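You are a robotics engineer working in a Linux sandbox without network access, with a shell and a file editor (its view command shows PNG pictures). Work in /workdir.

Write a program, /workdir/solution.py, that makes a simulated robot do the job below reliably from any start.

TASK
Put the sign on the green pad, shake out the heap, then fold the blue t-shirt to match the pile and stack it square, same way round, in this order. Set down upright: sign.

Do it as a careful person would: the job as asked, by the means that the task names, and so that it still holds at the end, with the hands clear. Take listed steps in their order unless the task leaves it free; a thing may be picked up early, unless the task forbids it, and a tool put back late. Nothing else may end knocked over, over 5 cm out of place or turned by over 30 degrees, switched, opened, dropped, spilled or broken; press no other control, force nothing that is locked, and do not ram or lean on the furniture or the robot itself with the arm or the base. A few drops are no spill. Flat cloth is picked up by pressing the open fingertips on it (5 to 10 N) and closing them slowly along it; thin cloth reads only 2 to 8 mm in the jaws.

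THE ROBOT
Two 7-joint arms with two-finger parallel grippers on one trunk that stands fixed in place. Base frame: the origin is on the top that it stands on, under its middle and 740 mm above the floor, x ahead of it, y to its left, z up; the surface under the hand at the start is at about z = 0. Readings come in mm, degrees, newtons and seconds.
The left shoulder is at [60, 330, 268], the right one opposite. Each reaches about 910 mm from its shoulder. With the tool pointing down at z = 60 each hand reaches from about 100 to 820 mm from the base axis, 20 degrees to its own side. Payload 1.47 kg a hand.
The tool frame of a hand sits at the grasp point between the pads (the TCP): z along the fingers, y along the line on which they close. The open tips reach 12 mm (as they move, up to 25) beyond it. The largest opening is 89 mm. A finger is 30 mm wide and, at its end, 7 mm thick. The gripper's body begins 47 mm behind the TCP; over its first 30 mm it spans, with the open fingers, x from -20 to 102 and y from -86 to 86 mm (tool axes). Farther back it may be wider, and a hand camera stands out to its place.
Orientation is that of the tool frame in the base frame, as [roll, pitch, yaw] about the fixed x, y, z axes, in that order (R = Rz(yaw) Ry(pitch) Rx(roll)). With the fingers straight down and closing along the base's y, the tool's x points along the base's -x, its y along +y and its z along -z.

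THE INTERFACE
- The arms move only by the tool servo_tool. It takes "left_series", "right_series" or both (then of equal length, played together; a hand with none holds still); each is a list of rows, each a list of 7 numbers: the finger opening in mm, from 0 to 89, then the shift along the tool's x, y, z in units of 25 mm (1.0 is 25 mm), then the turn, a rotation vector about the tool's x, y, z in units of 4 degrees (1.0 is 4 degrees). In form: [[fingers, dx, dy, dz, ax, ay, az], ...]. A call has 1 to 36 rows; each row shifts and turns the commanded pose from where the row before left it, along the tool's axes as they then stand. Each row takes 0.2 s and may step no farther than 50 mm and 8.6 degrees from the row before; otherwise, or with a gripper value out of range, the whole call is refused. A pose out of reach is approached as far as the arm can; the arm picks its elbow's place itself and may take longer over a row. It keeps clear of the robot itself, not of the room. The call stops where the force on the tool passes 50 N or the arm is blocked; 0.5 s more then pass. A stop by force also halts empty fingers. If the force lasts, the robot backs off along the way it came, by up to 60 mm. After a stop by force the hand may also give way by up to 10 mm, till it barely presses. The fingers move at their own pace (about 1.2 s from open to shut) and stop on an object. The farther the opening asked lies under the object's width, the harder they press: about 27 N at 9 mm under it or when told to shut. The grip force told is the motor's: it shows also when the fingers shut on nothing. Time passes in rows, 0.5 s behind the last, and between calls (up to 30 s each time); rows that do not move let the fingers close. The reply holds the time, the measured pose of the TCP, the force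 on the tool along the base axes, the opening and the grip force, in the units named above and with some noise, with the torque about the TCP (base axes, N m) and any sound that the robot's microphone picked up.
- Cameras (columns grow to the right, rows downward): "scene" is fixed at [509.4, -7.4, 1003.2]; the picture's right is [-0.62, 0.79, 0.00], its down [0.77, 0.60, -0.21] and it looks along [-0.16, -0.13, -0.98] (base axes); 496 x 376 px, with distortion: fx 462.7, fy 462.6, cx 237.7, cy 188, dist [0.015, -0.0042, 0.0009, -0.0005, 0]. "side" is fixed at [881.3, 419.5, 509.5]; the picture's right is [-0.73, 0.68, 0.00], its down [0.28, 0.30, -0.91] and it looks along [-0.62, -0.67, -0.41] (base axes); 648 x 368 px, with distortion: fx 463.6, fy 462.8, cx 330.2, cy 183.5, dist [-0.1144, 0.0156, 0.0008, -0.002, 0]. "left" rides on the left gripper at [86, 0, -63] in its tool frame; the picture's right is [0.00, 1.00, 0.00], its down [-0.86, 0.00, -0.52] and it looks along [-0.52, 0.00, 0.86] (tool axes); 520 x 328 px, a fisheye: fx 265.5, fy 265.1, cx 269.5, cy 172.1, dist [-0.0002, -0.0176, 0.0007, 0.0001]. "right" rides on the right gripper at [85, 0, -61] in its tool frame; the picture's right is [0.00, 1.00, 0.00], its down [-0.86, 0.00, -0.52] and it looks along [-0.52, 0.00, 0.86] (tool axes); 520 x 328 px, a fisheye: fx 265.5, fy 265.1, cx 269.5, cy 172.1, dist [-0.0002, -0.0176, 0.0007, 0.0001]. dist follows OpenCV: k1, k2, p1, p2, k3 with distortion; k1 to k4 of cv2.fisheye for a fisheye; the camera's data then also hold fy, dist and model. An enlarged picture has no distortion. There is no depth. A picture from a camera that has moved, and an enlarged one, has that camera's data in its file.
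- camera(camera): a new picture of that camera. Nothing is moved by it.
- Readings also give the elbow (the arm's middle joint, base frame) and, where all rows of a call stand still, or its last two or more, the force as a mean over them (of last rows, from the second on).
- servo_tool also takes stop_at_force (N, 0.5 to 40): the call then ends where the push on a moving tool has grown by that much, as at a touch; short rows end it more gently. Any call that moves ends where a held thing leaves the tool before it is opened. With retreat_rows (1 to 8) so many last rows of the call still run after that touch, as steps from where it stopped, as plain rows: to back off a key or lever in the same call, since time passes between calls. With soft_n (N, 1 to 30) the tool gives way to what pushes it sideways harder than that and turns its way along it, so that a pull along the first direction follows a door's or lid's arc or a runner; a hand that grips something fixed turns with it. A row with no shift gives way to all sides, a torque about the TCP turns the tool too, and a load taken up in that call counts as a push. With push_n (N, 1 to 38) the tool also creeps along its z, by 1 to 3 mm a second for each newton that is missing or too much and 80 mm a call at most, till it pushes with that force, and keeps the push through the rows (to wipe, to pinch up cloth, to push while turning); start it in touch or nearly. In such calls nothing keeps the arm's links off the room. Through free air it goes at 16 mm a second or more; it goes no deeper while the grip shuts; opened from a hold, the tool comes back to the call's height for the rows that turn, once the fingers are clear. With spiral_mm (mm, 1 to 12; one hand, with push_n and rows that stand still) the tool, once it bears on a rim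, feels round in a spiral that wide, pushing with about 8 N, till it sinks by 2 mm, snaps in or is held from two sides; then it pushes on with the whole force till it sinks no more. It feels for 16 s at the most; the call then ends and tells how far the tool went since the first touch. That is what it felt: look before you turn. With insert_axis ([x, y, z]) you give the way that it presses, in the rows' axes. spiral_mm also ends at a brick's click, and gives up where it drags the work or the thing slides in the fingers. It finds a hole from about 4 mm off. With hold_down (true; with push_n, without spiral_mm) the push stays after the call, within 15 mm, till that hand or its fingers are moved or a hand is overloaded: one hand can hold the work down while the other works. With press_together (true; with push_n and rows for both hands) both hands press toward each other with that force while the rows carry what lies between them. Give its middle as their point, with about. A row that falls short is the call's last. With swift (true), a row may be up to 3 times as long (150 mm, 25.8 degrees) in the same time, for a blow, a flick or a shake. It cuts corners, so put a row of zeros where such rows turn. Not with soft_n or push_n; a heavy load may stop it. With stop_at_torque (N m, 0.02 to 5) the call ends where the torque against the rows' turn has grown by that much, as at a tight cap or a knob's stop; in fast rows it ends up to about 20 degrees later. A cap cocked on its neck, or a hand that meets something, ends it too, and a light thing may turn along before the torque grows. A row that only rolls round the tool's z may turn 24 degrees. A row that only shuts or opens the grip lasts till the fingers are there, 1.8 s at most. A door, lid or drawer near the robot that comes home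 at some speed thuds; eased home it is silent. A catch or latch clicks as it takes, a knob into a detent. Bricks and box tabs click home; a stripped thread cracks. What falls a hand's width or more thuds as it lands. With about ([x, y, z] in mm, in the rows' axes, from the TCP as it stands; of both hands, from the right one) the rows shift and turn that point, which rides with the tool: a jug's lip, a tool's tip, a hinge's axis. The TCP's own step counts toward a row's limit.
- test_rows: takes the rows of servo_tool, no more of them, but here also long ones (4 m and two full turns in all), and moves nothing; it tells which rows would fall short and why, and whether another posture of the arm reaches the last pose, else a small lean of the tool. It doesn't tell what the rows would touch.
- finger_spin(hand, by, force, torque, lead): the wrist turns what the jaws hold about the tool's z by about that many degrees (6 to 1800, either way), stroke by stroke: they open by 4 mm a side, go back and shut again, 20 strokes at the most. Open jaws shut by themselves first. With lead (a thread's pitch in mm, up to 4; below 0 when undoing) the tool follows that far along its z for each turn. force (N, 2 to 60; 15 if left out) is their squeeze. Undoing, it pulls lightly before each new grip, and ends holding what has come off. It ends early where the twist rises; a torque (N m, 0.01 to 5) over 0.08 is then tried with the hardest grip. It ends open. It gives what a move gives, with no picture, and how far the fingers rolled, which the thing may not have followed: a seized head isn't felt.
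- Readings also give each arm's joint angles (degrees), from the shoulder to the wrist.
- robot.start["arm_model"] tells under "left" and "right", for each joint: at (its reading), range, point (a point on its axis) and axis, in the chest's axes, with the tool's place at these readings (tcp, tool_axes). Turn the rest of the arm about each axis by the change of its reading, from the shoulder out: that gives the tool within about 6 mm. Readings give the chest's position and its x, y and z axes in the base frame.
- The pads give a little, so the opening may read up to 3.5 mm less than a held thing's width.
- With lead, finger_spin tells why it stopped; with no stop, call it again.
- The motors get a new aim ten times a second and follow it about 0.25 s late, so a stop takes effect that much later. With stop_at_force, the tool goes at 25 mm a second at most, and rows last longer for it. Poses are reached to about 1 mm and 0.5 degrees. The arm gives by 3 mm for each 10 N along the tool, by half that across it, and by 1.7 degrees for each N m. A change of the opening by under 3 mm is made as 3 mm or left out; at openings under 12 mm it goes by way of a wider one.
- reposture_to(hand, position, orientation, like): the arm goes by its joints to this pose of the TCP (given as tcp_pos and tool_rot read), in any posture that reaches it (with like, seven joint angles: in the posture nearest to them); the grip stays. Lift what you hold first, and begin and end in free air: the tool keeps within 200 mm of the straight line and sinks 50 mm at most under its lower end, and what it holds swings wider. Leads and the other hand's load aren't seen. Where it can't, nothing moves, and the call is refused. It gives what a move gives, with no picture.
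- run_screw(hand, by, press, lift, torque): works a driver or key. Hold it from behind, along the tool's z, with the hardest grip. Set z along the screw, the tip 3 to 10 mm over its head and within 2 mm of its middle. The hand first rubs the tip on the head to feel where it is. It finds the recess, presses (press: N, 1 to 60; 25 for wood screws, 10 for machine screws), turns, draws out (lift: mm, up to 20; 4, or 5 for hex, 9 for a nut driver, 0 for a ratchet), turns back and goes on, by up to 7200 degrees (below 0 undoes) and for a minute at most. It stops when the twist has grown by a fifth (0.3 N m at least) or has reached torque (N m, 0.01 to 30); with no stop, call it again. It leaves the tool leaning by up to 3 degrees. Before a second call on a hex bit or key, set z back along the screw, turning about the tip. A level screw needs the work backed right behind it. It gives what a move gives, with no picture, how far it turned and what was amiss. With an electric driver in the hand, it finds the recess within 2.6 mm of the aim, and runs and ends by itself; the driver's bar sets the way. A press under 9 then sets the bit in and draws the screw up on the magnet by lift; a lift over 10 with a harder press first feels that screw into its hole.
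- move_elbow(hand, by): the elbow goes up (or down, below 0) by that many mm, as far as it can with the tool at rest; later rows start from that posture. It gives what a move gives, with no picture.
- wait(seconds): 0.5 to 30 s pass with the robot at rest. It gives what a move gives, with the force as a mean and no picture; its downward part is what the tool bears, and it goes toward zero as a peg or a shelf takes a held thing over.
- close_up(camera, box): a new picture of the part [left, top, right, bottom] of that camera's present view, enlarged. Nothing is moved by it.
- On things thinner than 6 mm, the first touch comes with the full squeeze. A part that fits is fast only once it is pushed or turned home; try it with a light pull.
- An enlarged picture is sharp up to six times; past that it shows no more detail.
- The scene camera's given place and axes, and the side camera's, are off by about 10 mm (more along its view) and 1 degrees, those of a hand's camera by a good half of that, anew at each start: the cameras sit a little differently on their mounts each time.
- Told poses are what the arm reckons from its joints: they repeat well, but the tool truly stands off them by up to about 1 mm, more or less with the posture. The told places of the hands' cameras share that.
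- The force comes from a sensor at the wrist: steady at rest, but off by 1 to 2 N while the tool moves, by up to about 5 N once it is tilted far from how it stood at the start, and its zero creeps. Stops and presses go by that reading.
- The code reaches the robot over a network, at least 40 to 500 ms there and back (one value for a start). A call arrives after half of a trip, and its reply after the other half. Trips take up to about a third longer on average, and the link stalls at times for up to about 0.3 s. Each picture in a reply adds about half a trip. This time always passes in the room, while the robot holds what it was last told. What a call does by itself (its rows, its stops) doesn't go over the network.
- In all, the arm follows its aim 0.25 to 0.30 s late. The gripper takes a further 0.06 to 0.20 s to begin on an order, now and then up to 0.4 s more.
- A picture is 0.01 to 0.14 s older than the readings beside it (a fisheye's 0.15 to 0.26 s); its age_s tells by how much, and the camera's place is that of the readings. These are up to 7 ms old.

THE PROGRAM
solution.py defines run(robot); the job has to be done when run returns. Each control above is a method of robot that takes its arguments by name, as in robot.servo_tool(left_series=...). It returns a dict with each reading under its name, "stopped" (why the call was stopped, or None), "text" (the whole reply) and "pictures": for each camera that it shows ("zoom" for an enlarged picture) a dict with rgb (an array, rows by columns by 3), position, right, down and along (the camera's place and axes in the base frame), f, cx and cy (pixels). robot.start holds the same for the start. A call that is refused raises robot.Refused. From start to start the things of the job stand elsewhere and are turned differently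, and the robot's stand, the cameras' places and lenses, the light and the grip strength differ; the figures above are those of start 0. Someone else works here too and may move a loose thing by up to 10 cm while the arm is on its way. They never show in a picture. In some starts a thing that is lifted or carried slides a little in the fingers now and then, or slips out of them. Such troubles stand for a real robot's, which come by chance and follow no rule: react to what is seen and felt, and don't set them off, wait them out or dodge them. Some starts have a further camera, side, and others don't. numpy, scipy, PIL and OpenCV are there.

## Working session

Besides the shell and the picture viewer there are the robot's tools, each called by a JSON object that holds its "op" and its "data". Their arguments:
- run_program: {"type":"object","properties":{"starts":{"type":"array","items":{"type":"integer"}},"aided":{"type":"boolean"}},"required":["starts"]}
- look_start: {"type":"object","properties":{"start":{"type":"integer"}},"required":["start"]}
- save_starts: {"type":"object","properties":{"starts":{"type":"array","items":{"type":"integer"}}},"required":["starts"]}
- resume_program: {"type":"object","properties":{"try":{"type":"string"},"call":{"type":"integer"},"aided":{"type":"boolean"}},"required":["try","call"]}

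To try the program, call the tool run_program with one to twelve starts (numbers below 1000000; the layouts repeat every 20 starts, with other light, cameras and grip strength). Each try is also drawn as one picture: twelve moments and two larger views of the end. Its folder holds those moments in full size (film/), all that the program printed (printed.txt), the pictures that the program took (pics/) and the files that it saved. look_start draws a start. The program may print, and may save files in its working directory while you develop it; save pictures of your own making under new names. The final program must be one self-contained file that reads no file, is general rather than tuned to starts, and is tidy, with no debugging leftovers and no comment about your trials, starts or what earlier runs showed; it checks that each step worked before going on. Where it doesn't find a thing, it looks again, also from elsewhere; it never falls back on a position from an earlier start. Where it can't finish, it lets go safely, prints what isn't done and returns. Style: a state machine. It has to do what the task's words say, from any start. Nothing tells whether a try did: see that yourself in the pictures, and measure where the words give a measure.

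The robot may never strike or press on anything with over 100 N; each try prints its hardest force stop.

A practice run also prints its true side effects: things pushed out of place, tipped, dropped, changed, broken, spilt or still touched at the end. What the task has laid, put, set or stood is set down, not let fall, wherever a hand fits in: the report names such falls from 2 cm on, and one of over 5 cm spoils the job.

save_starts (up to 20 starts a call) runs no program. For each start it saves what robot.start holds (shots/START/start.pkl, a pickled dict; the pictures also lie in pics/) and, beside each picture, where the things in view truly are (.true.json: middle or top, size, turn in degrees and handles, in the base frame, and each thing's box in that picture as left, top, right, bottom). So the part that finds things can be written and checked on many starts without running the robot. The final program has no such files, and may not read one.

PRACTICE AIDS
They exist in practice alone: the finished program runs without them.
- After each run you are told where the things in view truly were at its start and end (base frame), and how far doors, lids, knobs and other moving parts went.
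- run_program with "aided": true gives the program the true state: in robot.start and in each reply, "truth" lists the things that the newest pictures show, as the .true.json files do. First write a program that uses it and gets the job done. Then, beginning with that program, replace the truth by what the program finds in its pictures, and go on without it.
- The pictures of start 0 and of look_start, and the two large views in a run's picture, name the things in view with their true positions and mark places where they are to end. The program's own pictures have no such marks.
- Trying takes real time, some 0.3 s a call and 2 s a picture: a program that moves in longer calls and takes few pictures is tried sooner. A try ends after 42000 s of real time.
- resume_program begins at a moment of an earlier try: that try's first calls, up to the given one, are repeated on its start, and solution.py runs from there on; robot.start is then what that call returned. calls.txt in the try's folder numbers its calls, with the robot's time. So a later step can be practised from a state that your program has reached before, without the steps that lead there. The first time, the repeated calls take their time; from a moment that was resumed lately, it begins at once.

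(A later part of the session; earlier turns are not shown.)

{"op": "run_program", "data": {"starts": [0,1,5,2,3,10], "aided": true}}

```text
start 0: the program ran to its end; ended at 201 s after 103 calls; force stops 0; side effects: none; picture: runs/010_start0/film.png
truly, at the start (base frame, mm): sign middle [574.0, -145.0, 20.0], turned 106.0 degrees; green pad top [589.0, -345.0, 6.0], turned 88.0 degrees; blue tour t-shirt middle [386.0, 15.0, 41.0], its own corners (two of the hem, then the upper outer ends) [[481.0, 28.0, 9.0], [378.0, -7.0, 1.0], [472.0, 122.0, 8.0], [461.0, -49.0, 1.0]], the middle of its top edge [280.0, 50.0, 4.0], 12% lying open; folded tour t-shirt middle [376.0, -416.0, 35.0], turned 89.0 degrees; folded tour t-shirt middle [371.0, -406.0, 15.0], turned 87.0 degrees; shirt board middle [411.0, -411.0, 3.0], turned 88.0 degrees
truly, at the end (base frame, mm): sign middle [597.0, -346.0, 26.0], turned 90.0 degrees; green pad top [589.0, -345.0, 6.0], turned 88.0 degrees; blue tour t-shirt middle [368.0, -404.0, 60.0], its own corners (two of the hem, then the upper outer ends) [[299.0, -564.0, 29.0], [309.0, -278.0, 46.0], [263.0, -293.0, 56.0], [295.0, -469.0, 69.0]], the middle of its top edge [160.0, -416.0, 39.0], 34% lying open; folded tour t-shirt middle [376.0, -416.0, 35.0], turned 89.0 degrees; folded tour t-shirt middle [371.0, -406.0, 15.0], turned 87.0 degrees; shirt board middle [411.0, -411.0, 3.0], turned 88.0 degrees

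start 1: the program ran to its end; ended at 228 s after 103 calls; force stops 0; side effects: none; picture: runs/010_start1/film.png
truly, at the start (base frame, mm): sign middle [573.0, -158.0, 20.0], turned 68.0 degrees; green pad top [585.0, -348.0, 6.0], turned 90.0 degrees; blue tour t-shirt middle [386.0, 15.0, 41.0], its own corners (two of the hem, then the upper outer ends) [[481.0, 28.0, 9.0], [378.0, -7.0, 1.0], [472.0, 122.0, 8.0], [461.0, -49.0, 1.0]], the middle of its top edge [280.0, 50.0, 4.0], 12% lying open; folded tour t-shirt middle [375.0, -426.0, 35.0], turned 91.0 degrees; folded tour t-shirt middle [369.0, -418.0, 15.0], turned 89.0 degrees; shirt board middle [410.0, -420.0, 3.0], turned 90.0 degrees
truly, at the end (base frame, mm): sign middle [593.0, -346.0, 26.0], turned 90.0 degrees; green pad top [585.0, -348.0, 6.0], turned 90.0 degrees; blue tour t-shirt middle [364.0, -424.0, 60.0], its own corners (two of the hem, then the upper outer ends) [[262.0, -562.0, 49.0], [317.0, -275.0, 30.0], [257.0, -337.0, 55.0], [293.0, -444.0, 61.0]], the middle of its top edge [172.0, -477.0, 45.0], 33% lying open; folded tour t-shirt middle [375.0, -426.0, 35.0], turned 91.0 degrees; folded tour t-shirt middle [369.0, -418.0, 15.0], turned 89.0 degrees; shirt board middle [410.0, -420.0, 3.0], turned 90.0 degrees
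truly, parts that move: brown shipping carton back bottom flap turns from 90 (shut) to 0 (open) degrees: 0 at the start, 0 to 0 on the way, 0 at the end; brown shipping carton back wall turns from 90 (shut) to 0 (open) degrees: 178 at the start, 178 to 178 on the way, 178 at the end; brown shipping carton left wall turns from 90 (shut) to 0 (open) degrees: 2 at the start, 2 to 2 on the way, 2 at the end; brown shipping carton left bottom flap turns from 90 (shut) to 0 (open) degrees: 0 at the start, 0 to 0 on the way, 0 at the end

start 5: the program ran to its end; ended at 225 s after 103 calls; force stops 0; side effects: none; picture: runs/010_start5/film.png
truly, at the start (base frame, mm): sign middle [577.0, -153.0, 20.0], turned 113.0 degrees; green pad top [585.0, -348.0, 6.0], turned 90.0 degrees; blue tour t-shirt middle [386.0, 15.0, 41.0], its own corners (two of the hem, then the upper outer ends) [[481.0, 28.0, 9.0], [378.0, -7.0, 1.0], [472.0, 122.0, 8.0], [461.0, -49.0, 1.0]], the middle of its top edge [280.0, 49.0, 4.0], 12% lying open; patch lead middle [253.0, -637.0, 7.0]; patch plug middle [352.0, -656.0, 11.0], turned 90.0 degrees; patch plug middle [352.0, -688.0, 11.0], turned 90.0 degrees; patch lead middle [253.0, -709.0, 7.0]; patch plug middle [352.0, -616.0, 11.0], turned 90.0 degrees; patch lead tray middle [288.0, -708.0, 5.0], turned 90.0 degrees; patch plug middle [352.0, -728.0, 11.0], turned 90.0 degrees; patch plug middle [352.0, -760.0, 11.0], turned 90.0 degrees; patch lead middle [253.0, -781.0, 7.0]; power plug middle [133.0, -656.0, 9.0], turned 90.0 degrees; patch plug middle [352.0, -800.0, 11.0], turned 90.0 degrees; power plug middle [133.0, -688.0, 9.0], turned 90.0 degrees; power plug middle [133.0, -616.0, 9.0],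 turned 90.0 degrees
truly, at the end (base frame, mm): sign middle [593.0, -348.0, 26.0], turned 90.0 degrees; green pad top [585.0, -348.0, 6.0], turned 90.0 degrees; blue tour t-shirt middle [389.0, -429.0, 60.0], its own corners (two of the hem, then the upper outer ends) [[276.0, -492.0, 51.0], [283.0, -293.0, 55.0], [281.0, -410.0, 51.0], [284.0, -435.0, 59.0]], the middle of its top edge [209.0, -423.0, 47.0], 29% lying open; folded tour t-shirt middle [376.0, -426.0, 35.0], turned 91.0 degrees; folded tour t-shirt middle [369.0, -418.0, 15.0], turned 89.0 degrees; shirt board middle [410.0, -420.0, 3.0], turned 90.0 degrees

start 2: the program ran to its end; ended at 192 s after 103 calls; force stops 0; side effects: none; picture: runs/010_start2/film.png
truly, at the start (base frame, mm): sign middle [587.0, -161.0, 20.0], turned 78.0 degrees; green pad top [585.0, -348.0, 6.0], turned 90.0 degrees; blue tour t-shirt middle [374.0, 45.0, 41.0], its own corners (two of the hem, then the upper outer ends) [[279.0, 32.0, 9.0], [382.0, 67.0, 1.0], [288.0, -62.0, 8.0], [299.0, 109.0, 1.0]], the middle of its top edge [480.0, 11.0, 4.0], 12% lying open; folded tour t-shirt middle [375.0, -426.0, 35.0], turned 91.0 degrees; folded tour t-shirt middle [369.0, -418.0, 15.0], turned 89.0 degrees; shirt board middle [410.0, -420.0, 3.0], turned 90.0 degrees
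truly, at the end (base frame, mm): sign middle [593.0, -346.0, 26.0], turned 90.0 degrees; green pad top [585.0, -348.0, 6.0], turned 90.0 degrees; blue tour t-shirt middle [393.0, -429.0, 60.0], its own corners (two of the hem, then the upper outer ends) [[269.0, -523.0, 51.0], [320.0, -309.0, 46.0], [304.0, -391.0, 46.0], [285.0, -416.0, 47.0]], the middle of its top edge [206.0, -449.0, 47.0], 31% lying open; folded tour t-shirt middle [376.0, -426.0, 35.0], turned 91.0 degrees; folded tour t-shirt middle [369.0, -418.0, 15.0], turned 89.0 degrees
truly, parts that move: brown shipping carton back wall turns from 90 (shut) to 0 (open) degrees: 178 at the start, 178 to 178 on the way, 178 at the end; brown shipping carton back top flap turns from 90 (shut) to 0 (open) degrees: 0 at the start, 0 to 0 on the way, 0 at the end; brown shipping carton left top flap turns from 90 (shut) to 0 (open) degrees: 0 at the start, 0 to 0 on the way, 0 at the end; brown shipping carton left wall turns from 90 (shut) to 0 (open) degrees: 2 at the start, 2 to 2 on the way, 2 at the end

start 3: the program ran to its end; ended at 207 s after 103 calls; force stops 0; side effects: none; picture: runs/010_start3/film.png
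truly, at the start (base frame, mm): sign middle [600.0, -146.0, 20.0], turned 58.0 degrees; green pad top [585.0, -348.0, 6.0], turned 90.0 degrees; blue tour t-shirt middle [374.0, 45.0, 41.0], its own corners (two of the hem, then the upper outer ends) [[279.0, 32.0, 9.0], [382.0, 67.0, 1.0], [288.0, -62.0, 8.0], [299.0, 109.0, 1.0]], the middle of its top edge [480.0, 11.0, 4.0], 12% lying open; folded tour t-shirt middle [375.0, -426.0, 35.0], turned 91.0 degrees; folded tour t-shirt middle [369.0, -418.0, 15.0], turned 89.0 degrees; shirt board middle [410.0, -420.0, 3.0], turned 90.0 degrees
truly, at the end (base frame, mm): sign middle [593.0, -346.0, 26.0], turned 91.0 degrees; green pad top [585.0, -348.0, 6.0], turned 90.0 degrees; blue tour t-shirt middle [383.0, -435.0, 60.0], its own corners (two of the hem, then the upper outer ends) [[262.0, -537.0, 47.0], [307.0, -317.0, 49.0], [278.0, -352.0, 55.0], [285.0, -440.0, 53.0]], the middle of its top edge [190.0, -440.0, 50.0], 33% lying open; folded tour t-shirt middle [376.0, -426.0, 35.0], turned 91.0 degrees; folded tour t-shirt middle [369.0, -418.0, 15.0], turned 89.0 degrees; shirt board middle [410.0, -420.0, 3.0], turned 90.0 degrees
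truly, parts that move: brown shipping carton left wall turns from 90 (shut) to 0 (open) degrees: 2 at the start, 2 to 2 on the way, 2 at the end; brown shipping carton left bottom flap turns from 90 (shut) to 0 (open) degrees: 0 at the start, 0 to 0 on the way, 0 at the end

start 10: the program ran to its end; ended at 214 s after 103 calls; force stops 0; side effects: none; picture: runs/010_start10/film.png
truly, at the start (base frame, mm): sign middle [564.0, -148.0, 20.0], turned 108.0 degrees; green pad top [598.0, -341.0, 6.0], turned 89.0 degrees; blue tour t-shirt middle [374.0, 45.0, 41.0], its own corners (two of the hem, then the upper outer ends) [[279.0, 32.0, 9.0], [382.0, 67.0, 1.0], [288.0, -62.0, 8.0], [299.0, 109.0, 1.0]], the middle of its top edge [480.0, 11.0, 4.0], 12% lying open; folded tour t-shirt middle [387.0, -417.0, 35.0], turned 91.0 degrees; folded tour t-shirt middle [381.0, -409.0, 15.0], turned 88.0 degrees; shirt board middle [422.0, -411.0, 3.0], turned 89.0 degrees
truly, at the end (base frame, mm): sign middle [606.0, -339.0, 26.0], turned 90.0 degrees; green pad top [598.0, -341.0, 6.0], turned 89.0 degrees; blue tour t-shirt middle [394.0, -416.0, 54.0], its own corners (two of the hem, then the upper outer ends) [[268.0, -556.0, 50.0], [288.0, -276.0, 42.0], [270.0, -333.0, 56.0], [296.0, -447.0, 51.0]], the middle of its top edge [202.0, -427.0, 48.0], 35% lying open; folded tour t-shirt middle [387.0, -417.0, 35.0], turned 91.0 degrees; folded tour t-shirt middle [381.0, -409.0, 15.0], turned 88.0 degrees
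```

```bash
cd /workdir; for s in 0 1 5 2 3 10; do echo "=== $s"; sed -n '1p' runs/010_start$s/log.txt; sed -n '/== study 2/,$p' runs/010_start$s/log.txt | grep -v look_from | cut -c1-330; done
```

```text
=== 0
{'closing': (1, 1, 0.7, 0.35, 0), 'tilt': 7, 'lift': 215, 'extra': 15, 'end': 15, 'full': False, 'inset': 38, 'twists': (-10, 0), 'lag': 8, 'ahead': 120, 'jaw': 40}
== study 2
   #66 truth [[209, -207, 4], [617, -206, 15], [696, 312, -99], [333, 322, 1]] neck [420, 449, 2] top 32.0 open 0.83
   #67 truth [[209, -207, 4], [617, -206, 15], [696, 312, -99], [333, 322, 1]] neck [420, 449, 2] top 32.0 open 0.83
   #67 cloth area 285408 ink 12920 lie [427. 470.] turn -2.8 score 1174 stray 8 up True neck 1.00 hem 0.98 seam 0.72 cov 1.000
== fold_near 1
grabs {'left': (array([276., 411.]), array([-149.,  -66.]), -93), 'right': (array([ 253., -170.]), array([-144., -648.]), 87)}
 #68 pinch real 2861 t=129.2  | l [273, 413, 5, -93, 0, 0] F[-0.2, -0.4, 0.4] w39.6 | r [251, -169, 5, 87, 0, 0] F[-0.7, -0.7, 4.2] w39.6
 #69 pinch real 3210 t=136.9  | l [275, 414, 3, -93, 0, 0] F[0.2, -1.0, 6.3] w3.6 | r [252, -168, 5, 87, 0, 0] F[-0.8, 0.0, 5.8] w2.7
 #70 carry real 3314 t=139.4  | l [529, 408, 244, -93, 0, 0] F[-0.3, -0.7, -0.1] w3.6 | r [506, -189, 242, 87, 0, 0] F[-0.4, 0.5, -0.3] w2.4
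   #71 truth [[499, -185, 155], [607, -202, 15], [692, 319, -94], [501, 335, 47]] neck [534, 451, 116] top 260.0 open 0.36
 #72 carry real 3420 t=142.2  | l [261, 416, 13, -93, 0, 0] F[0.0, -0.3, 0.7] w3.6 | r [238, -172, 12, 87, 0, 0] F[-0.2, 0.7, 0.2] w2.4
   #73 truth [[319, -178, 2], [596, -191, 15], [696, 321, -69], [446, 338, 1]] neck [392, 458, 2] top 36.0 open 0.71
 #74 let_go real 3482 t=144.7  | l [261, 416, 103, -93, 0, 0] F[0.1, 0.2, 0.8] w35.5 | r [238, -171, 102, 87, 0, 0] F[-0.1, 0.4, 0.1] w35.5
== fold_far 1
   #76 truth [[323, -180, 2], [596, -191, 15], [695, 321, -69], [446, 338, 1]] neck [393, 458, 2] top 36.0 open 0.72
   #77 truth [[323, -180, 2], [596, -191, 15], [695, 321, -69], [446, 338, 1]] neck [393, 458, 2] top 36.0 open 0.72
   #77 cloth area 243524 ink 12360 lie [401. 479.] turn -2.3 score 1258 stray 0 up True neck 1.00 hem 0.88 seam 0.22 cov 1.000
near [146. 140. 139. 137. 132. 130. 130. 131. 131. 134. 136. 139. 139. 139.
 142.]
grabs {'left': (array([536., 415.]), array([137., -59.]), -92), 'right': (array([ 515., -175.]), array([ 141., -649.]), 88)}
 #78 pinch real 3508 t=150.4  | l [535, 414, 3, -92, 0, 0] F[-0.3, -0.3, 1.0] w39.6 | r [516, -178, 3, 88, 0, 0] F[-0.7, 0.5, 3.3] w39.6
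 #79 pinch real 3826 t=157.8  | l [536, 414, 3, -92, 0, 0] F[-0.3, -0.5, 6.2] w3.2 | r [516, -177, 3, 87, 0, 0] F[-1.0, -0.3, 6.0] w3.2
 #80 carry real 3931 t=160.1  | l [311, 430, 214, -92, 0, 0] F[-0.2, -0.6, 0.3] w2.7 | r [291, -177, 214, 87, 0, 0] F[-0.3, 0.6, -0.6] w3.2
   #81 truth [[328, -185, 2], [318, -181, 150], [391, 352, 31], [370, 338, 27]] neck [316, 463, 82] top 227.0 open 0.28
 #82 carry real 4038 t=162.6  | l [520, 418, 12, -92, 0, 0] F[-0.1, -0.4, 0.7] w2.7 | r [500, -180, 11, 87, 0, 0] F[-0.6, -0.4, 0.6] w3.2
   #83 truth [[328, -185, 2], [466, -183, 2], [418, 352, 12], [396, 336, 17]] neck [394, 465, 2] top 41.0 open 0.49
 #84 let_go real 4134 t=165.0  | l [520, 417, 102, -92, 0, 0] F[-0.2, -0.7, 0.4] w35.5 | r [500, -180, 101, 87, 0, 0] F[-0.5, 0.3, -0.3] w36.0
== take_across 1
   #86 truth [[328, -185, 2], [454, -180, 2], [417, 351, 13], [395, 336, 17]] neck [393, 465, 3] top 41.0 open 0.48
pad [ 588. -346.] [124.  44.] -90.0 pile [ 383. -417.] [362. 282.] 0.0
   #88 truth [[328, -185, 2], [454, -180, 2], [417, 351, 13], [395, 336, 17]] neck [393, 465, 3] top 41.0 open 0.48
   #89 truth [[328, -185, 2], [454, -180, 2], [417, 351, 13], [395, 336, 17]] neck [393, 465, 3] top 41.0 open 0.48
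   #89 cloth area 165020 ink 11172 lie [381. 478.] turn -2.2 score 601 stray 0 up True neck 0.91 hem 0.70 seam 0.00 cov 0.939
near [121. 117. 118. 114. 111. 113. 114. 114. 113. 113. 115. 116. 116. 117.
 117.] far [144. 142. 138. 133. 131. 128. 128. 127. 129. 132. 136. 139. 143. 144.
 146.]
strip [374. 107.] -3.1 -370 98
 #90 pinch real 4173 t=173.3  | l [471, 102, 6, -13, 0, 0] F[0.0, -0.2, 1.1] w39.6 | r [274, 113, 7, -3, 0, 0] F[-0.6, 0.8, -0.1] w40.0
 #91 pinch real 4617 t=181.0  | l [472, 102, 5, -13, 0, 0] F[-0.7, 0.5, 6.0] w3.2 | r [275, 113, 3, -3, 0, 0] F[0.1, -0.6, 6.9] w4.4
== stack 1
 #92 carry real 4818 t=185.1  | l [476, 162, 447, -13, 0, 0] F[-0.2, -0.2, 0.1] w2.4 | r [280, 176, 446, -3, 3, 7] F[-0.5, 0.1, -1.0] w4.4
   #93 truth [[240, 121, 148], [556, 138, 164], [435, 134, 146], [335, 173, 171]] neck [404, 187, 55] top 458.0 open 0.11
 #94 carry real 4971 t=190.2  | l [196, -318, 438, 72, 5, -25] F[0.4, 0.0, -0.5] w2.4 | r [201, -515, 441, 90, -1, 0] F[-0.7, 0.2, -1.0] w4.1
   #95 truth [[246, -569, 144], [274, -303, 137], [221, -314, 121], [196, -476, 163]] neck [172, -411, 33] top 452.0 open 0.11
 #96 carry real 5195 t=194.5  | l [542, -319, 56, 72, 16, -22] F[-2.1, -0.1, 3.8] w2.7 | r [547, -517, 57, 90, -1, 0] F[-2.0, 0.3, 0.6] w4.1
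   #97 truth [[299, -564, 29], [309, -278, 46], [264, -293, 57], [296, -469, 70]] neck [161, -416, 45] top 103.0 open 0.33
 #98 let_go real 5351 t=197.9  | l [543, -318, 144, 72, 18, -24] F[-0.1, -0.2, 0.2] w35.5 | r [547, -517, 146, 90, -1, 0] F[-0.2, 0.2, -0.5] w36.0
== check_stack 1
   #100 truth [[299, -564, 29], [309, -278, 46], [263, -293, 56], [295, -469, 69]] neck [160, -416, 39] top 103.0 open 0.34
      {'name': 'blue tour t-shirt', 'centre': [368.0, -404.0, 60.0], 'corners': [[209.0, -250.0, 47.0], [223.0, -559.0, 51.0], [553.0, -535.0, 48.0], [541.0, -292.0, 48.0]], 'top_z': 103.0, 'lies_open': 0.34}
   #101 truth [[299, -564, 29], [309, -278, 46], [263, -293, 56], [295, -469, 69]] neck [160, -416, 39] top 103.0 open 0.34
      {'name': 'blue tour t-shirt', 'centre': [368.0, -404.0, 60.0], 'corners': [[209.0, -250.0, 47.0], [223.0, -559.0, 51.0], [553.0, -535.0, 48.0], [541.0, -292.0, 48.0]], 'top_z': 103.0, 'lies_open': 0.34}
stack [ 357. -413.] [404. 346.] -0.6437454223632812 spot [ 413.56101543 -423.57388546   56.28059053] [ 437.80744289 -418.70965712]
   #102 truth [[299, -564, 29], [309, -278, 46], [263, -293, 56], [295, -469, 69]] neck [160, -416, 39] top 103.0 open 0.34
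      {'name': 'blue tour t-shirt', 'centre': [368.0, -404.0, 60.0], 'corners': [[209.0, -250.0, 47.0], [223.0, -559.0, 51.0], [553.0, -535.0, 48.0], [541.0, -292.0, 48.0]], 'top_z': 103.0, 'lies_open': 0.34}
   #103 truth [[299, -564, 29], [309, -278, 46], [263, -293, 56], [295, -469, 69]] neck [160, -416, 39] top 103.0 open 0.34
      {'name': 'blue tour t-shirt', 'centre': [368.0, -404.0, 60.0], 'corners': [[209.0, -250.0, 47.0], [223.0, -559.0, 51.0], [553.0, -535.0, 48.0], [541.0, -292.0, 48.0]], 'top_z': 103.0, 'lies_open': 0.34}
=== 1
{'closing': (1, 1, 0.7, 0.35, 0), 'tilt': 7, 'lift': 240, 'extra': 30, 'end': 15, 'full': True, 'inset': 42, 'twists': (-160, 20), 'lag': 0, 'ahead': 60, 'jaw': 40}
== study 2
   #66 truth [[220, -224, 14], [619, -220, 14], [693, 302, -100], [348, 290, 1]] neck [414, 427, 2] top 36.0 open 0.81
   #67 truth [[220, -224, 14], [619, -220, 14], [693, 302, -100], [348, 290, 1]] neck [414, 427, 2] top 36.0 open 0.81
   #67 cloth area 277340 ink 11444 lie [425. 454.] turn -1.9 score 975 stray 20 up True neck 0.85 hem 0.94 seam 0.67 cov 1.000
== fold_near 1
grabs {'left': (array([273., 387.]), array([-150.,  -73.]), -92), 'right': (array([ 258., -182.]), array([-146., -642.]), 88)}
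 #68 pinch real 3188 t=147.9  | l [271, 388, 5, -92, 0, 0] F[-0.2, 0.0, 0.0] w39.6 | r [257, -182, 6, 89, 0, 0] F[-0.7, -0.8, 5.3] w40.0
 #69 pinch real 3520 t=155.8  | l [272, 389, 2, -92, 0, 0] F[-1.3, -0.5, 6.0] w3.6 | r [259, -182, 7, 88, 0, 0] F[1.5, -0.6, 5.9] w3.6
 #70 carry real 3593 t=158.5  | l [527, 396, 243, -92, 0, 0] F[-0.4, -0.2, -0.5] w3.6 | r [514, -205, 242, 88, 0, 0] F[0.1, 0.0, -0.1] w2.8
   #71 truth [[498, -203, 145], [606, -217, 15], [682, 309, -102], [511, 329, 53]] neck [533, 438, 118] top 260.0 open 0.36
 #72 carry real 3879 t=165.3  | l [255, 392, 13, -92, 0, 0] F[0.5, 0.0, 0.1] w3.6 | r [243, -185, 12, 88, 0, 0] F[0.0, -0.2, 0.6] w2.8
   #73 truth [[336, -184, 2], [601, -142, 3], [693, 315, -64], [435, 347, 1]] neck [381, 441, 2] top 42.0 open 0.71
 #74 let_go real 4001 t=168.4  | l [255, 392, 102, -92, 0, 0] F[0.0, 0.5, -0.4] w35.6 | r [242, -184, 102, 88, 0, 0] F[0.3, -0.3, 0.3] w35.6
== fold_far 1
   #76 truth [[340, -187, 2], [602, -142, 3], [690, 315, -66], [436, 347, 1]] neck [383, 444, 2] top 42.0 open 0.71
   #77 truth [[340, -187, 2], [602, -142, 3], [690, 315, -66], [436, 347, 1]] neck [383, 444, 2] top 42.0 open 0.71
   #77 cloth area 239600 ink 10888 lie [378. 460.] turn 3.6 score 675 stray 68 up True neck 1.00 hem 0.00 seam 0.06 cov 0.997
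near [141. 134. 134. 131. 129. 128. 128. 131. 135. 142. 148. 157. 163. 174.
 176.]
grabs {'left': (array([527., 410.]), array([146., -59.]), -86), 'right': (array([ 490., -152.]), array([  74., -618.]), 94)}
 #78 pinch real 4050 t=175.6  | l [526, 411, 2, -86, 0, 0] F[0.1, 0.2, 1.7] w39.6 | r [490, -153, 2, 93, 0, 0] F[0.2, 0.5, 3.0] w40.0
 #79 pinch real 4203 t=179.7  | l [527, 411, 2, -86, 0, 0] F[-1.0, 0.0, 6.2] w3.6 | r [490, -152, 3, 94, 0, 0] F[0.7, -0.2, 5.3] w3.6
 #80 carry real 4294 t=182.4  | l [277, 411, 237, -86, 0, 0] F[-0.1, -0.3, -0.4] w3.6 | r [239, -181, 237, 94, 0, 0] F[0.2, 0.1, -0.6] w3.6
   #81 truth [[240, -205, 100], [247, -177, 145], [319, 345, 31], [436, 308, 3]] neck [284, 437, 110] top 253.0 open 0.23
 #82 carry real 4531 t=185.8  | l [511, 413, 11, -86, 0, 0] F[-0.6, 0.3, 1.0] w3.6 | r [475, -157, 12, 94, 0, 0] F[-0.4, -0.5, 1.2] w3.6
   #83 truth [[346, -200, 2], [398, -167, 1], [326, 352, 4], [437, 308, 1]] neck [389, 440, 6] top 46.0 open 0.45
 #84 let_go real 4690 t=188.9  | l [511, 414, 102, -86, 0, 0] F[0.1, 0.2, 0.1] w35.6 | r [474, -156, 102, 94, 0, 0] F[0.0, -0.1, -0.1] w35.6
== take_across 1
   #86 truth [[344, -201, 2], [398, -168, 2], [326, 352, 4], [437, 308, 1]] neck [386, 440, 7] top 45.0 open 0.45
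   #88 truth [[344, -201, 2], [398, -168, 2], [326, 352, 4], [437, 308, 1]] neck [386, 440, 7] top 45.0 open 0.45
   #89 truth [[344, -201, 2], [398, -168, 2], [326, 352, 4], [437, 308, 1]] neck [386, 440, 7] top 45.0 open 0.45
   #89 cloth area 153528 ink 7280 lie [499. 471.] turn -3.3 score 643 stray 148 up False neck 0.29 hem 0.42 seam 0.94 cov 0.508
near [233. 244. 238. 234. 232. 236. 233. 234. 239. 244. 242. 240. 236. 231.
 229.] far [22. 19.  0.  0.  0.  0.  0.  0.  0.  0.  0.  0. 14. 22. 30.]
strip [358.  99.] -4.8 -379 98
 #90 pinch real 4755 t=199.1  | l [454, 91, 6, -165, 0, 0] F[-0.1, 0.2, 0.1] w39.6 | r [260, 107, 5, 15, 0, 0] F[-0.2, -0.2, 0.2] w39.6
 #91 pinch real 5166 t=207.6  | l [455, 91, 3, -165, 0, 0] F[-1.1, 2.4, 6.0] w3.6 | r [261, 109, 3, 15, 0, 0] F[-0.6, -0.4, 5.8] w3.6
== stack 1
 #92 carry real 5318 t=210.4  | l [455, 122, 447, -165, 0, 0] F[-0.4, 0.3, -0.6] w3.6 | r [265, 139, 447, 15, 1, 3] F[-0.7, -0.5, -0.3] w3.6
   #93 truth [[245, 135, 125], [509, 106, 175], [442, 150, 159], [353, 157, 205]] neck [327, 194, 85] top 468.0 open 0.12
 #94 carry real 5490 t=215.3  | l [189, -325, 438, -69, 5, -26] F[0.2, 0.4, -0.7] w3.6 | r [197, -522, 439, 110, 0, 0] F[0.3, -0.2, -0.7] w3.6
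   #95 truth [[230, -559, 117], [242, -276, 167], [187, -350, 140], [185, -447, 188]] neck [160, -479, 63] top 457.0 open 0.11
 #96 carry real 5658 t=220.2  | l [539, -326, 59, -69, 17, -23] F[-0.2, -0.3, 2.7] w3.6 | r [545, -521, 57, 110, 0, 0] F[-2.0, -0.4, 1.7] w3.6
   #97 truth [[262, -562, 49], [317, -275, 30], [260, -337, 56], [295, -444, 62]] neck [175, -476, 51] top 96.0 open 0.32
 #98 let_go real 5741 t=223.2  | l [538, -326, 147, -69, 19, -26] F[0.8, 0.3, 0.5] w35.6 | r [545, -520, 146, 110, 0, 0] F[0.4, 0.2, 0.0] w35.6
== check_stack 1
   #100 truth [[262, -562, 49], [317, -275, 30], [257, -337, 55], [293, -444, 61]] neck [172, -477, 45] top 94.0 open 0.33
      {'name': 'blue tour t-shirt', 'centre': [364.0, -424.0, 60.0], 'corners': [[196.0, -295.0, 33.0], [238.0, -580.0, 46.0], [547.0, -554.0, 56.0], [536.0, -315.0, 56.0]], 'top_z': 94.0, 'lies_open': 0.33}
   #101 truth [[262, -562, 49], [317, -275, 30], [257, -337, 55], [293, -444, 61]] neck [172, -477, 45] top 94.0 open 0.33
      {'name': 'blue tour t-shirt', 'centre': [364.0, -424.0, 60.0], 'corners': [[196.0, -295.0, 33.0], [238.0, -580.0, 46.0], [547.0, -554.0, 56.0], [536.0, -315.0, 56.0]], 'top_z': 94.0, 'lies_open': 0.33}
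stack [ 355. -431.] [406. 370.] 0.0 spot [ 411.33438157 -447.79629039   56.34218735] [ 437.46052012 -423.01073234]
   #102 truth [[262, -562, 49], [317, -275, 30], [257, -337, 55], [293, -444, 61]] neck [172, -477, 45] top 94.0 open 0.33
      {'name': 'blue tour t-shirt', 'centre': [364.0, -424.0, 60.0], 'corners': [[196.0, -295.0, 33.0], [238.0, -580.0, 46.0], [547.0, -554.0, 56.0], [536.0, -315.0, 56.0]], 'top_z': 94.0, 'lies_open': 0.33}
   #103 truth [[262, -562, 49], [317, -275, 30], [257, -337, 55], [293, -444, 61]] neck [172, -477, 45] top 94.0 open 0.33
      {'name': 'blue tour t-shirt', 'centre': [364.0, -424.0, 60.0], 'corners': [[196.0, -295.0, 33.0], [238.0, -580.0, 46.0], [547.0, -554.0, 56.0], [536.0, -315.0, 56.0]], 'top_z': 94.0, 'lies_open': 0.33}
=== 5
{'closing': (1, 1, 0.5, 0), 'tilt': 7, 'lift': 190, 'extra': 30, 'end': 15, 'full': False, 'inset': 38, 'twists': (-10, 0), 'lag': 8, 'ahead': 0, 'jaw': 50}
== study 2
   #66 truth [[198, -210, 8], [640, -222, 11], [696, 298, -105], [332, 282, 1]] neck [420, 424, 2] top 24.0 open 0.84
   #67 truth [[198, -210, 8], [640, -222, 11], [696, 298, -105], [332, 282, 1]] neck [420, 424, 2] top 24.0 open 0.84
   #67 cloth area 282456 ink 10804 lie [414. 439.] turn 3.1 score 1069 stray 100 up True neck 1.00 hem 0.64 seam 0.61 cov 1.000
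== fold_near 1
grabs {'left': (array([279., 379.]), array([-138.,  -53.]), -87), 'right': (array([ 307., -194.]), array([-141., -627.]), 93)}
 #68 pinch real 3307 t=148.9  | l [278, 379, 4, -86, 0, 0] F[-0.2, 0.2, 0.3] w40.0 | r [305, -195, 4, 93, 0, 0] F[-0.1, 0.0, -0.3] w40.0
 #69 pinch real 3468 t=152.8  | l [279, 380, 2, -86, 0, 0] F[-0.2, -0.4, 6.1] w3.6 | r [307, -194, 3, 93, 0, 0] F[0.1, -1.2, 7.4] w4.3
 #70 carry real 3554 t=155.5  | l [534, 407, 242, -86, 0, 0] F[-0.3, -0.4, -0.4] w3.6 | r [562, -195, 242, 93, 0, 0] F[-0.3, 0.4, -1.1] w4.3
   #71 truth [[549, -214, 120], [625, -216, 11], [682, 300, -107], [521, 331, 49]] neck [537, 441, 124] top 260.0 open 0.26
 #72 carry real 3698 t=159.0  | l [245, 380, 12, -86, 0, 0] F[0.1, 0.1, 0.4] w3.6 | r [272, -199, 12, 93, 0, 0] F[0.5, 0.4, -0.5] w4.3
   #73 truth [[381, -220, 2], [590, -218, 11], [688, 309, -56], [435, 325, 1]] neck [363, 427, 2] top 30.0 open 0.69
 #74 let_go real 3818 t=162.0  | l [245, 380, 103, -86, 0, 0] F[-0.1, 0.2, 0.2] w35.6 | r [273, -199, 103, 93, 0, 0] F[-0.2, 0.3, -0.1] w36.4
== fold_far 1
   #76 truth [[381, -220, 2], [590, -218, 11], [687, 309, -57], [435, 325, 1]] neck [366, 427, 2] top 24.0 open 0.7
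   #77 truth [[381, -220, 2], [590, -218, 11], [687, 309, -57], [435, 325, 1]] neck [366, 427, 2] top 24.0 open 0.7
   #77 cloth area 235324 ink 10500 lie [380. 449.] turn -0.4 score 1160 stray 0 up True neck 0.85 hem 0.80 seam 0.17 cov 0.951
< truncated lines 137-219 >
...F[-0.3, 0.1, -0.3] w4.1
   #95 truth [[203, -518, 134], [215, -333, 162], [204, -408, 162], [193, -416, 147]] neck [178, -458, 101] top 460.0 open 0.08
 #96 carry real 5027 t=185.0  | l [542, -328, 59, -70, 18, -24] F[-1.5, 0.0, 4.4] w4.8 | r [545, -521, 60, 110, 0, 0] F[-1.5, 0.5, 2.3] w4.4
   #97 truth [[269, -523, 52], [320, -309, 47], [304, -391, 46], [286, -416, 47]] neck [206, -449, 47] top 92.0 open 0.3
 #98 let_go real 5266 t=189.2  | l [543, -326, 145, -70, 19, -25] F[1.0, -0.1, 0.0] w36.0 | r [545, -520, 149, 110, 0, 0] F[-0.1, -0.1, 0.3] w36.4
== check_stack 1
   #100 truth [[269, -523, 51], [320, -309, 46], [304, -391, 46], [285, -416, 47]] neck [206, -449, 47] top 93.0 open 0.31
      {'name': 'blue tour t-shirt', 'centre': [393.0, -429.0, 60.0], 'corners': [[239.0, -272.0, 30.0], [238.0, -600.0, 35.0], [548.0, -550.0, 64.0], [550.0, -311.0, 60.0]], 'top_z': 93.0, 'lies_open': 0.31}
   #101 truth [[269, -523, 51], [320, -309, 46], [304, -391, 46], [285, -416, 47]] neck [206, -449, 47] top 93.0 open 0.31
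      {'name': 'blue tour t-shirt', 'centre': [393.0, -429.0, 60.0], 'corners': [[239.0, -272.0, 30.0], [238.0, -600.0, 35.0], [548.0, -550.0, 64.0], [550.0, -311.0, 60.0]], 'top_z': 93.0, 'lies_open': 0.31}
stack [ 382. -441.] [384. 346.] 0.0 spot [ 423.39401486 -441.08737969   56.97065882] [ 437.44304438 -424.11758437]
   #102 truth [[269, -523, 51], [320, -309, 46], [304, -391, 46], [285, -416, 47]] neck [206, -449, 47] top 93.0 open 0.31
      {'name': 'blue tour t-shirt', 'centre': [393.0, -429.0, 60.0], 'corners': [[239.0, -272.0, 30.0], [238.0, -600.0, 35.0], [548.0, -550.0, 64.0], [550.0, -311.0, 60.0]], 'top_z': 93.0, 'lies_open': 0.31}
   #103 truth [[269, -523, 51], [320, -309, 46], [304, -391, 46], [285, -416, 47]] neck [206, -449, 47] top 93.0 open 0.31
      {'name': 'blue tour t-shirt', 'centre': [393.0, -429.0, 60.0], 'corners': [[239.0, -272.0, 30.0], [238.0, -600.0, 35.0], [548.0, -550.0, 64.0], [550.0, -311.0, 60.0]], 'top_z': 93.0, 'lies_open': 0.31}
=== 3
{'closing': (1, 1, 0.5, 0), 'tilt': 7, 'lift': 215, 'extra': 22, 'end': 5, 'full': True, 'inset': 38, 'twists': (-10, 0), 'lag': 8, 'ahead': 60, 'jaw': 40}
== study 2
   #66 truth [[203, -225, 21], [611, -229, 16], [694, 275, -90], [344, 288, 2]] neck [413, 422, 2] top 38.0 open 0.84
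   #67 truth [[203, -225, 21], [611, -229, 16], [694, 275, -90], [344, 288, 2]] neck [413, 422, 2] top 38.0 open 0.84
   #67 cloth area 289488 ink 10944 lie [402. 437.] turn 2.1 score 1206 stray 0 up True neck 1.00 hem 1.00 seam 0.50 cov 1.000
== fold_near 1
grabs {'left': (array([271., 381.]), array([-133.,  -52.]), -88), 'right': (array([ 267., -220.]), array([-159., -652.]), 92)}
 #68 pinch real 2744 t=130.8  | l [272, 380, 3, -88, 0, 0] F[0.2, 0.2, 0.7] w39.5 | r [266, -221, 5, 92, 0, 0] F[0.7, 0.7, -0.1] w40.0
 #69 pinch real 3019 t=138.0  | l [273, 381, 3, -88, 0, 0] F[0.3, -0.6, 6.5] w3.6 | r [269, -221, 3, 92, 0, 0] F[-0.2, -1.2, 5.7] w3.9
 #70 carry real 3129 t=140.6  | l [528, 399, 243, -88, 0, 0] F[-0.1, -1.1, -0.3] w3.6 | r [523, -222, 242, 92, 0, 0] F[0.1, 0.8, -0.6] w3.9
   #71 truth [[507, -229, 165], [591, -227, 16], [683, 271, -100], [516, 312, 55]] neck [535, 437, 115] top 259.0 open 0.28
 #72 carry real 3374 t=147.3  | l [245, 382, 13, -88, 0, 0] F[0.3, -0.1, 0.0] w3.6 | r [240, -225, 13, 92, 0, 0] F[0.8, 0.2, 0.6] w3.9
   #73 truth [[311, -238, 9], [564, -244, 16], [695, 270, -47], [433, 311, 1]] neck [377, 418, 2] top 29.0 open 0.73
 #74 let_go real 3459 t=149.8  | l [246, 382, 103, -88, 0, 0] F[0.1, -0.2, 0.1] w35.6 | r [241, -225, 102, 92, 0, 0] F[0.1, 0.0, -0.3] w35.9
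== fold_far 1
   #76 truth [[312, -238, 8], [564, -244, 16], [690, 270, -50], [433, 311, 1]] neck [378, 418, 2] top 25.0 open 0.73
   #77 truth [[312, -238, 8], [564, -244, 16], [690, 270, -50], [433, 311, 1]] neck [378, 418, 2] top 25.0 open 0.73
   #77 cloth area 251996 ink 10672 lie [383. 435.] turn -2.1 score 1275 stray 4 up True neck 1.00 hem 0.82 seam 0.17 cov 0.998
near [150. 145. 139. 136. 133. 133. 134. 132. 131. 129. 128. 128. 131. 134.
 132.]
grabs {'left': (array([522., 377.]), array([141., -53.]), -92), 'right': (array([ 500., -226.]), array([ 141., -657.]), 88)}
 #78 pinch real 3488 t=156.1  | l [521, 378, 3, -92, 0, 0] F[0.4, -0.3, 1.1] w39.5 | r [499, -228, 2, 88, 0, 0] F[-0.7, -0.6, 4.2] w40.3
 #79 pinch real 3774 t=163.2  | l [521, 377, 2, -92, 0, 0] F[-0.1, -0.1, 4.5] w3.6 | r [499, -227, 3, 88, 0, 0] F[0.0, -0.6, 4.5] w2.9
 #80 carry real 3903 t=165.9  | l [297, 396, 214, -92, 0, 0] F[0.0, -0.8, -0.7] w3.6 | r [274, -231, 214, 88, 0, 0] F[0.3, 0.6, -0.4] w2.9
   #81 truth [[331, -227, 2], [292, -227, 148], [319, 307, 19], [435, 311, 3]] neck [308, 424, 84] top 228.0 open 0.27
 #82 carry real 4049 t=169.2  | l [516, 379, 12, -92, 0, 0] F[0.0, -0.1, 0.7] w3.6 | r [493, -229, 12, 88, -1, 0] F[0.3, 0.1, 0.1] w2.9
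   #83 truth [[331, -228, 2], [434, -223, 2], [325, 309, 5], [435, 311, 1]] neck [391, 419, 2] top 37.0 open 0.52
 #84 let_go real 4161 t=173.0  | l [517, 379, 102, -92, 0, 0] F[0.1, -0.1, -0.1] w35.6 | r [493, -230, 102, 88, 0, 0] F[0.4, -0.2, 0.2] w35.6
== take_across 1
   #86 truth [[331, -228, 2], [428, -224, 2], [325, 308, 5], [435, 311, 1]] neck [390, 420, 2] top 37.0 open 0.52
   #88 truth [[331, -228, 2], [428, -224, 2], [325, 308, 5], [435, 311, 1]] neck [390, 420, 2] top 37.0 open 0.52
   #89 truth [[331, -228, 2], [428, -224, 2], [325, 308, 5], [435, 311, 1]] neck [390, 420, 2] top 37.0 open 0.52
   #89 cloth area 178300 ink 10224 lie [376. 435.] turn -1.9 score 657 stray 0 up True neck 1.00 hem 0.72 seam 0.11 cov 0.988
near [136. 132. 130. 128. 127. 128. 129. 129. 128. 126. 125. 126. 124. 125.
 121.] far [149. 148. 145. 143. 138. 137. 137. 138. 141. 145. 146. 145. 147. 146.
 145.]
strip [369.  68.] -2.4 -367 98
 #90 pinch real 4222 t=183.2  | l [467, 64, 5, -12, 0, 0] F[0.3, -0.3, 0.2] w39.5 | r [270, 72, 9, -2, 0, 0] F[0.5, -0.1, 0.1] w39.5
 #91 pinch real 4389 t=186.5  | l [468, 62, 3, -12, 0, 0] F[-1.0, -0.4, 6.7] w4.7 | r [271, 73, 5, -3, 0, 0] F[-0.1, -1.3, 6.4] w5.7
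== stack 1
 #92 carry real 4632 t=189.9  | l [470, 95, 446, -12, 0, 0] F[0.3, -0.1, -0.5] w4.4 | r [273, 104, 447, -2, 0, 0] F[0.4, 0.0, -0.6] w5.7
   #93 truth [[279, 91, 141], [490, 56, 158], [418, 86, 171], [358, 113, 176]] neck [359, 141, 94] top 462.0 open 0.1
 #94 carry real 4872 t=195.0  | l [191, -326, 438, 73, 5, -26] F[0.8, -0.1, -0.2] w4.4 | r [194, -526, 440, 91, 0, 0] F[0.2, 0.1, -0.9] w4.7
   #95 truth [[204, -533, 133], [246, -341, 151], [169, -361, 164], [195, -453, 164]] neck [164, -446, 83] top 455.0 open 0.09
 #96 carry real 5069 t=199.7  | l [540, -326, 57, 73, 18, -24] F[-1.7, -0.4, 3.2] w4.4 | r [543, -525, 58, 91, -1, 0] F[-4.3, 0.2, 7.4] w5.2
   #97 truth [[264, -537, 47], [307, -317, 50], [279, -352, 57], [286, -440, 54]] neck [190, -440, 50] top 89.0 open 0.32
 #98 let_go real 5304 t=203.7  | l [541, -326, 144, 73, 19, -26] F[0.7, -0.2, 0.1] w36.4 | r [543, -524, 145, 91, 0, 0] F[0.5, -0.2, -0.1] w35.9
== check_stack 1
   #100 truth [[262, -537, 47], [307, -317, 49], [278, -352, 55], [285, -440, 53]] neck [190, -440, 50] top 89.0 open 0.33
      {'name': 'blue tour t-shirt', 'centre': [383.0, -435.0, 60.0], 'corners': [[226.0, -274.0, 45.0], [219.0, -572.0, 43.0], [552.0, -547.0, 65.0], [553.0, -287.0, 61.0]], 'top_z': 89.0, 'lies_open': 0.33}
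   #101 truth [[262, -537, 47], [307, -317, 49], [278, -352, 55], [285, -440, 53]] neck [190, -440, 50] top 89.0 open 0.33
      {'name': 'blue tour t-shirt', 'centre': [383.0, -435.0, 60.0], 'corners': [[226.0, -274.0, 45.0], [219.0, -572.0, 43.0], [552.0, -547.0, 65.0], [553.0, -287.0, 61.0]], 'top_z': 89.0, 'lies_open': 0.33}
stack [ 369. -434.] [390. 364.] 0.0 spot [ 420.31322366 -433.12983064   55.59056991] [ 436.88264859 -425.44071422]
   #102 truth [[262, -537, 47], [307, -317, 49], [278, -352, 55], [285, -440, 53]] neck [190, -440, 50] top 89.0 open 0.33
      {'name': 'blue tour t-shirt', 'centre': [383.0, -435.0, 60.0], 'corners': [[226.0, -274.0, 45.0], [219.0, -572.0, 43.0], [552.0, -547.0, 65.0], [553.0, -287.0, 61.0]], 'top_z': 89.0, 'lies_open': 0.33}
   #103 truth [[262, -537, 47], [307, -317, 49], [278, -352, 55], [285, -440, 53]] neck [190, -440, 50] top 89.0 open 0.33
      {'name': 'blue tour t-shirt', 'centre': [383.0, -435.0, 60.0], 'corners': [[226.0, -274.0, 45.0], [219.0, -572.0, 43.0], [552.0, -547.0, 65.0], [553.0, -287.0, 61.0]], 'top_z': 89.0, 'lies_open': 0.33}
=== 10
{'closing': (1, 1, 0.7, 0.35, 0), 'tilt': 7, 'lift': 215, 'extra': 30, 'end': 15, 'full': False, 'inset': 30, 'twists': (-10, 0), 'lag': 8, 'ahead': 0, 'jaw': 40}
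== study 2
   #66 truth [[205, -198, 8], [613, -190, 15], [690, 307, -94], [342, 327, 1]] neck [421, 463, 2] top 21.0 open 0.85
   #67 truth [[205, -198, 8], [613, -190, 15], [690, 307, -94], [342, 327, 1]] neck [421, 463, 2] top 21.0 open 0.85
   #67 cloth area 292216 ink 12828 lie [411. 478.] turn 0.3 score 1332 stray 0 up True neck 1.00 hem 1.00 seam 0.61 cov 1.000
== fold_near 1
grabs {'left': (array([275., 426.]), array([-136.,  -51.]), -90), 'right': (array([ 266., -170.]), array([-147., -647.]), 90)}
 #68 pinch real 3058 t=137.7  | l [276, 429, 4, -90, 0, 0] F[0.5, 0.1, 0.2] w39.9 | r [266, -174, 5, 90, 0, 0] F[-0.1, 0.3, 0.2] w39.5
 #69 pinch real 3379 t=145.5  | l [278, 430, 3, -90, 0, 0] F[0.6, 0.6, 5.7] w4.5 | r [267, -173, 2, 90, 0, 0] F[-0.4, -0.2, 6.1] w4.5
 #70 carry real 3472 t=148.0  | l [533, 445, 241, -90, 0, 0] F[0.2, -1.8, -0.6] w4.5 | r [521, -187, 243, 90, 0, 0] F[-0.1, 2.2, -0.5] w4.5
   #71 truth [[519, -198, 163], [600, -188, 15], [684, 307, -94], [525, 343, 55]] neck [536, 475, 114] top 258.0 open 0.27
 #72 carry real 3547 t=151.1  | l [262, 432, 13, -90, 0, 0] F[0.8, 0.1, 0.4] w4.5 | r [252, -177, 12, 90, 0, 0] F[0.4, 0.1, -0.3] w4.5
   #73 truth [[327, -201, 2], [590, -189, 15], [692, 312, -64], [447, 340, 1]] neck [392, 468, 2] top 26.0 open 0.73
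 #74 let_go real 3609 t=154.5  | l [262, 432, 102, -90, 0, 0] F[0.3, 0.2, 0.2] w36.4 | r [253, -177, 101, 90, 0, 0] F[0.2, 0.2, 0.2] w35.7
== fold_far 1
   #76 truth [[327, -201, 2], [590, -188, 15], [691, 312, -65], [447, 340, 1]] neck [393, 468, 2] top 22.0 open 0.74
   #77 truth [[327, -201, 2], [590, -188, 15], [691, 312, -65], [447, 340, 1]] neck [393, 468, 2] top 22.0 open 0.74
   #77 cloth area 250644 ink 12868 lie [390. 481.] turn -0.9 score 1323 stray 0 up True neck 1.00 hem 0.88 seam 0.11 cov 1.000
near [140. 137. 134. 132. 131. 132. 136. 135. 134. 136. 137. 137. 140. 141.
 143.]
grabs {'left': (array([534., 425.]), array([144., -53.]), -91), 'right': (array([ 523., -176.]), array([ 143., -655.]), 89)}
 #78 pinch real 3643 t=160.3  | l [533, 424, 2, -91, 0, 0] F[0.0, 0.2, 2.5] w40.2 | r [523, -177, 2, 89, 0, 0] F[-0.3, 0.4, 3.3] w39.5
 #79 pinch real 4037 t=168.7  | l [533, 425, 3, -91, 0, 0] F[0.8, -0.4, 5.8] w4.9 | r [524, -176, 2, 89, 0, 0] F[0.1, -0.2, 5.7] w3.1
 #80 carry real 4136 t=171.0  | l [307, 442, 212, -91, 0, 0] F[0.3, -1.5, -0.3] w4.5 | r [298, -190, 213, 89, 0, 0] F[-0.1, 2.0, -0.3] w3.1
   #81 truth [[330, -201, 2], [315, -192, 155], [376, 339, 33], [359, 339, 18]] neck [306, 471, 85] top 226.0 open 0.22
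 #82 carry real 4232 t=174.4  | l [517, 427, 11, -91, 0, 0] F[0.1, 0.1, 0.8] w3.5 | r [508, -180, 12, 89, 0, 0] F[-0.1, 0.5, 0.8] w3.1
   #83 truth [[330, -200, 2], [466, -191, 1], [399, 338, 18], [380, 335, 14]] neck [408, 463, 2] top 34.0 open 0.52
 #84 let_go real 4323 t=177.0  | l [517, 426, 100, -91, 0, 0] F[0.0, 0.2, -0.5] w35.7 | r [507, -181, 101, 89, 0, 0] F[-0.1, 0.2, 0.0] w36.0
== take_across 1
   #86 truth [[330, -200, 2], [466, -191, 1], [398, 338, 19], [379, 335, 15]] neck [408, 463, 2] top 34.0 open 0.53
   #88 truth [[330, -200, 2], [466, -191, 1], [398, 338, 19], [379, 335, 15]] neck [408, 463, 2] top 34.0 open 0.53
   #89 truth [[330, -200, 2], [466, -191, 1], [398, 338, 19], [379, 335, 15]] neck [408, 463, 2] top 34.0 open 0.53
   #89 cloth area 181588 ink 11872 lie [393. 477.] turn -3.7 score 639 stray 0 up True neck 1.00 hem 0.74 seam 0.06 cov 0.955
near [131. 128. 124. 121. 121. 118. 118. 117. 116. 116. 115. 113. 112. 112.
 111.] far [139. 141. 142. 144. 145. 145. 148. 151. 155. 160. 160. 165. 167. 170.
 169.]
strip [388. 115.] -1.1 -362 104.0
 #90 pinch real 4403 t=185.7  | l [491, 112, 5, -11, 0, 0] F[0.5, 0.9, 2.6] w39.5 | r [282, 114, 7, -1, 0, 0] F[-0.2, 0.1, 0.4] w39.9
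 #91 pinch real 4921 t=193.2  | l [492, 112, 5, -11, 0, 0] F[-1.0, 0.4, 6.5] w2.8 | r [283, 117, 5, -1, 0, 0] F[0.3, 0.4, 6.1] w5.6
== stack 1
 #92 carry real 5025 t=195.9  | l [493, 111, 447, -11, 0, 0] F[0.1, 0.3, -0.4] w2.8 | r [285, 116, 447, -1, 0, 1] F[-0.1, 0.1, -0.9] w5.2
   #93 truth [[265, 115, 139], [554, 59, 135], [455, 107, 151], [364, 116, 174]] neck [380, 139, 92] top 459.0 open 0.1
 #94 carry real 5276 t=200.9  | l [208, -312, 437, 72, 5, -23] F[0.2, 0.4, -0.7] w2.4 | r [211, -520, 441, 90, -1, 0] F[0.0, 0.5, -0.7] w5.2
   #95 truth [[220, -550, 133], [282, -291, 124], [223, -351, 134], [221, -447, 164]] neck [203, -441, 80] top 454.0 open 0.1
 #96 carry real 5472 t=205.3  | l [555, -312, 58, 72, 17, -22] F[-1.7, 0.6, 3.0] w2.8 | r [556, -520, 58, 91, -1, 0] F[-1.0, 0.9, 1.9] w5.2
   #97 truth [[268, -556, 50], [288, -276, 42], [271, -333, 56], [297, -447, 51]] neck [203, -427, 49] top 81.0 open 0.35
 #98 let_go real 5630 t=209.6  | l [555, -311, 144, 72, 18, -24] F[0.4, 0.3, -0.2] w35.7 | r [557, -520, 146, 91, -1, 0] F[0.0, 0.2, -0.1] w36.0
== check_stack 1
   #100 truth [[268, -556, 50], [288, -276, 42], [270, -333, 56], [296, -447, 51]] neck [202, -427, 48] top 83.0 open 0.35
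      {'name': 'blue tour t-shirt', 'centre': [394.0, -416.0, 54.0], 'corners': [[230.0, -257.0, 33.0], [235.0, -569.0, 39.0], [568.0, -542.0, 52.0], [560.0, -281.0, 51.0]], 'top_z': 83.0, 'lies_open': 0.35}
   #101 truth [[268, -556, 50], [288, -276, 42], [270, -333, 56], [296, -447, 51]] neck [202, -427, 48] top 83.0 open 0.35
      {'name': 'blue tour t-shirt', 'centre': [394.0, -416.0, 54.0], 'corners': [[230.0, -257.0, 33.0], [235.0, -569.0, 39.0], [568.0, -542.0, 52.0], [560.0, -281.0, 51.0]], 'top_z': 83.0, 'lies_open': 0.35}
stack [ 382. -427.] [384. 374.] 0.0 spot [ 437.53900785 -422.99822214   56.884627  ] [ 449.16101849 -416.16151816]
   #102 truth [[268, -556, 50], [288, -276, 42], [270, -333, 56], [296, -447, 51]] neck [202, -427, 48] top 83.0 open 0.35
      {'name': 'blue tour t-shirt', 'centre': [394.0, -416.0, 54.0], 'corners': [[230.0, -257.0, 33.0], [235.0, -569.0, 39.0], [568.0, -542.0, 52.0], [560.0, -281.0, 51.0]], 'top_z': 83.0, 'lies_open': 0.35}
   #103 truth [[268, -556, 50], [288, -276, 42], [270, -333, 56], [296, -447, 51]] neck [202, -427, 48] top 83.0 open 0.35
      {'name': 'blue tour t-shirt', 'centre': [394.0, -416.0, 54.0], 'corners': [[230.0, -257.0, 33.0], [235.0, -569.0, 39.0], [568.0, -542.0, 52.0], [560.0, -281.0, 51.0]], 'top_z': 83.0, 'lies_open': 0.35}
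```

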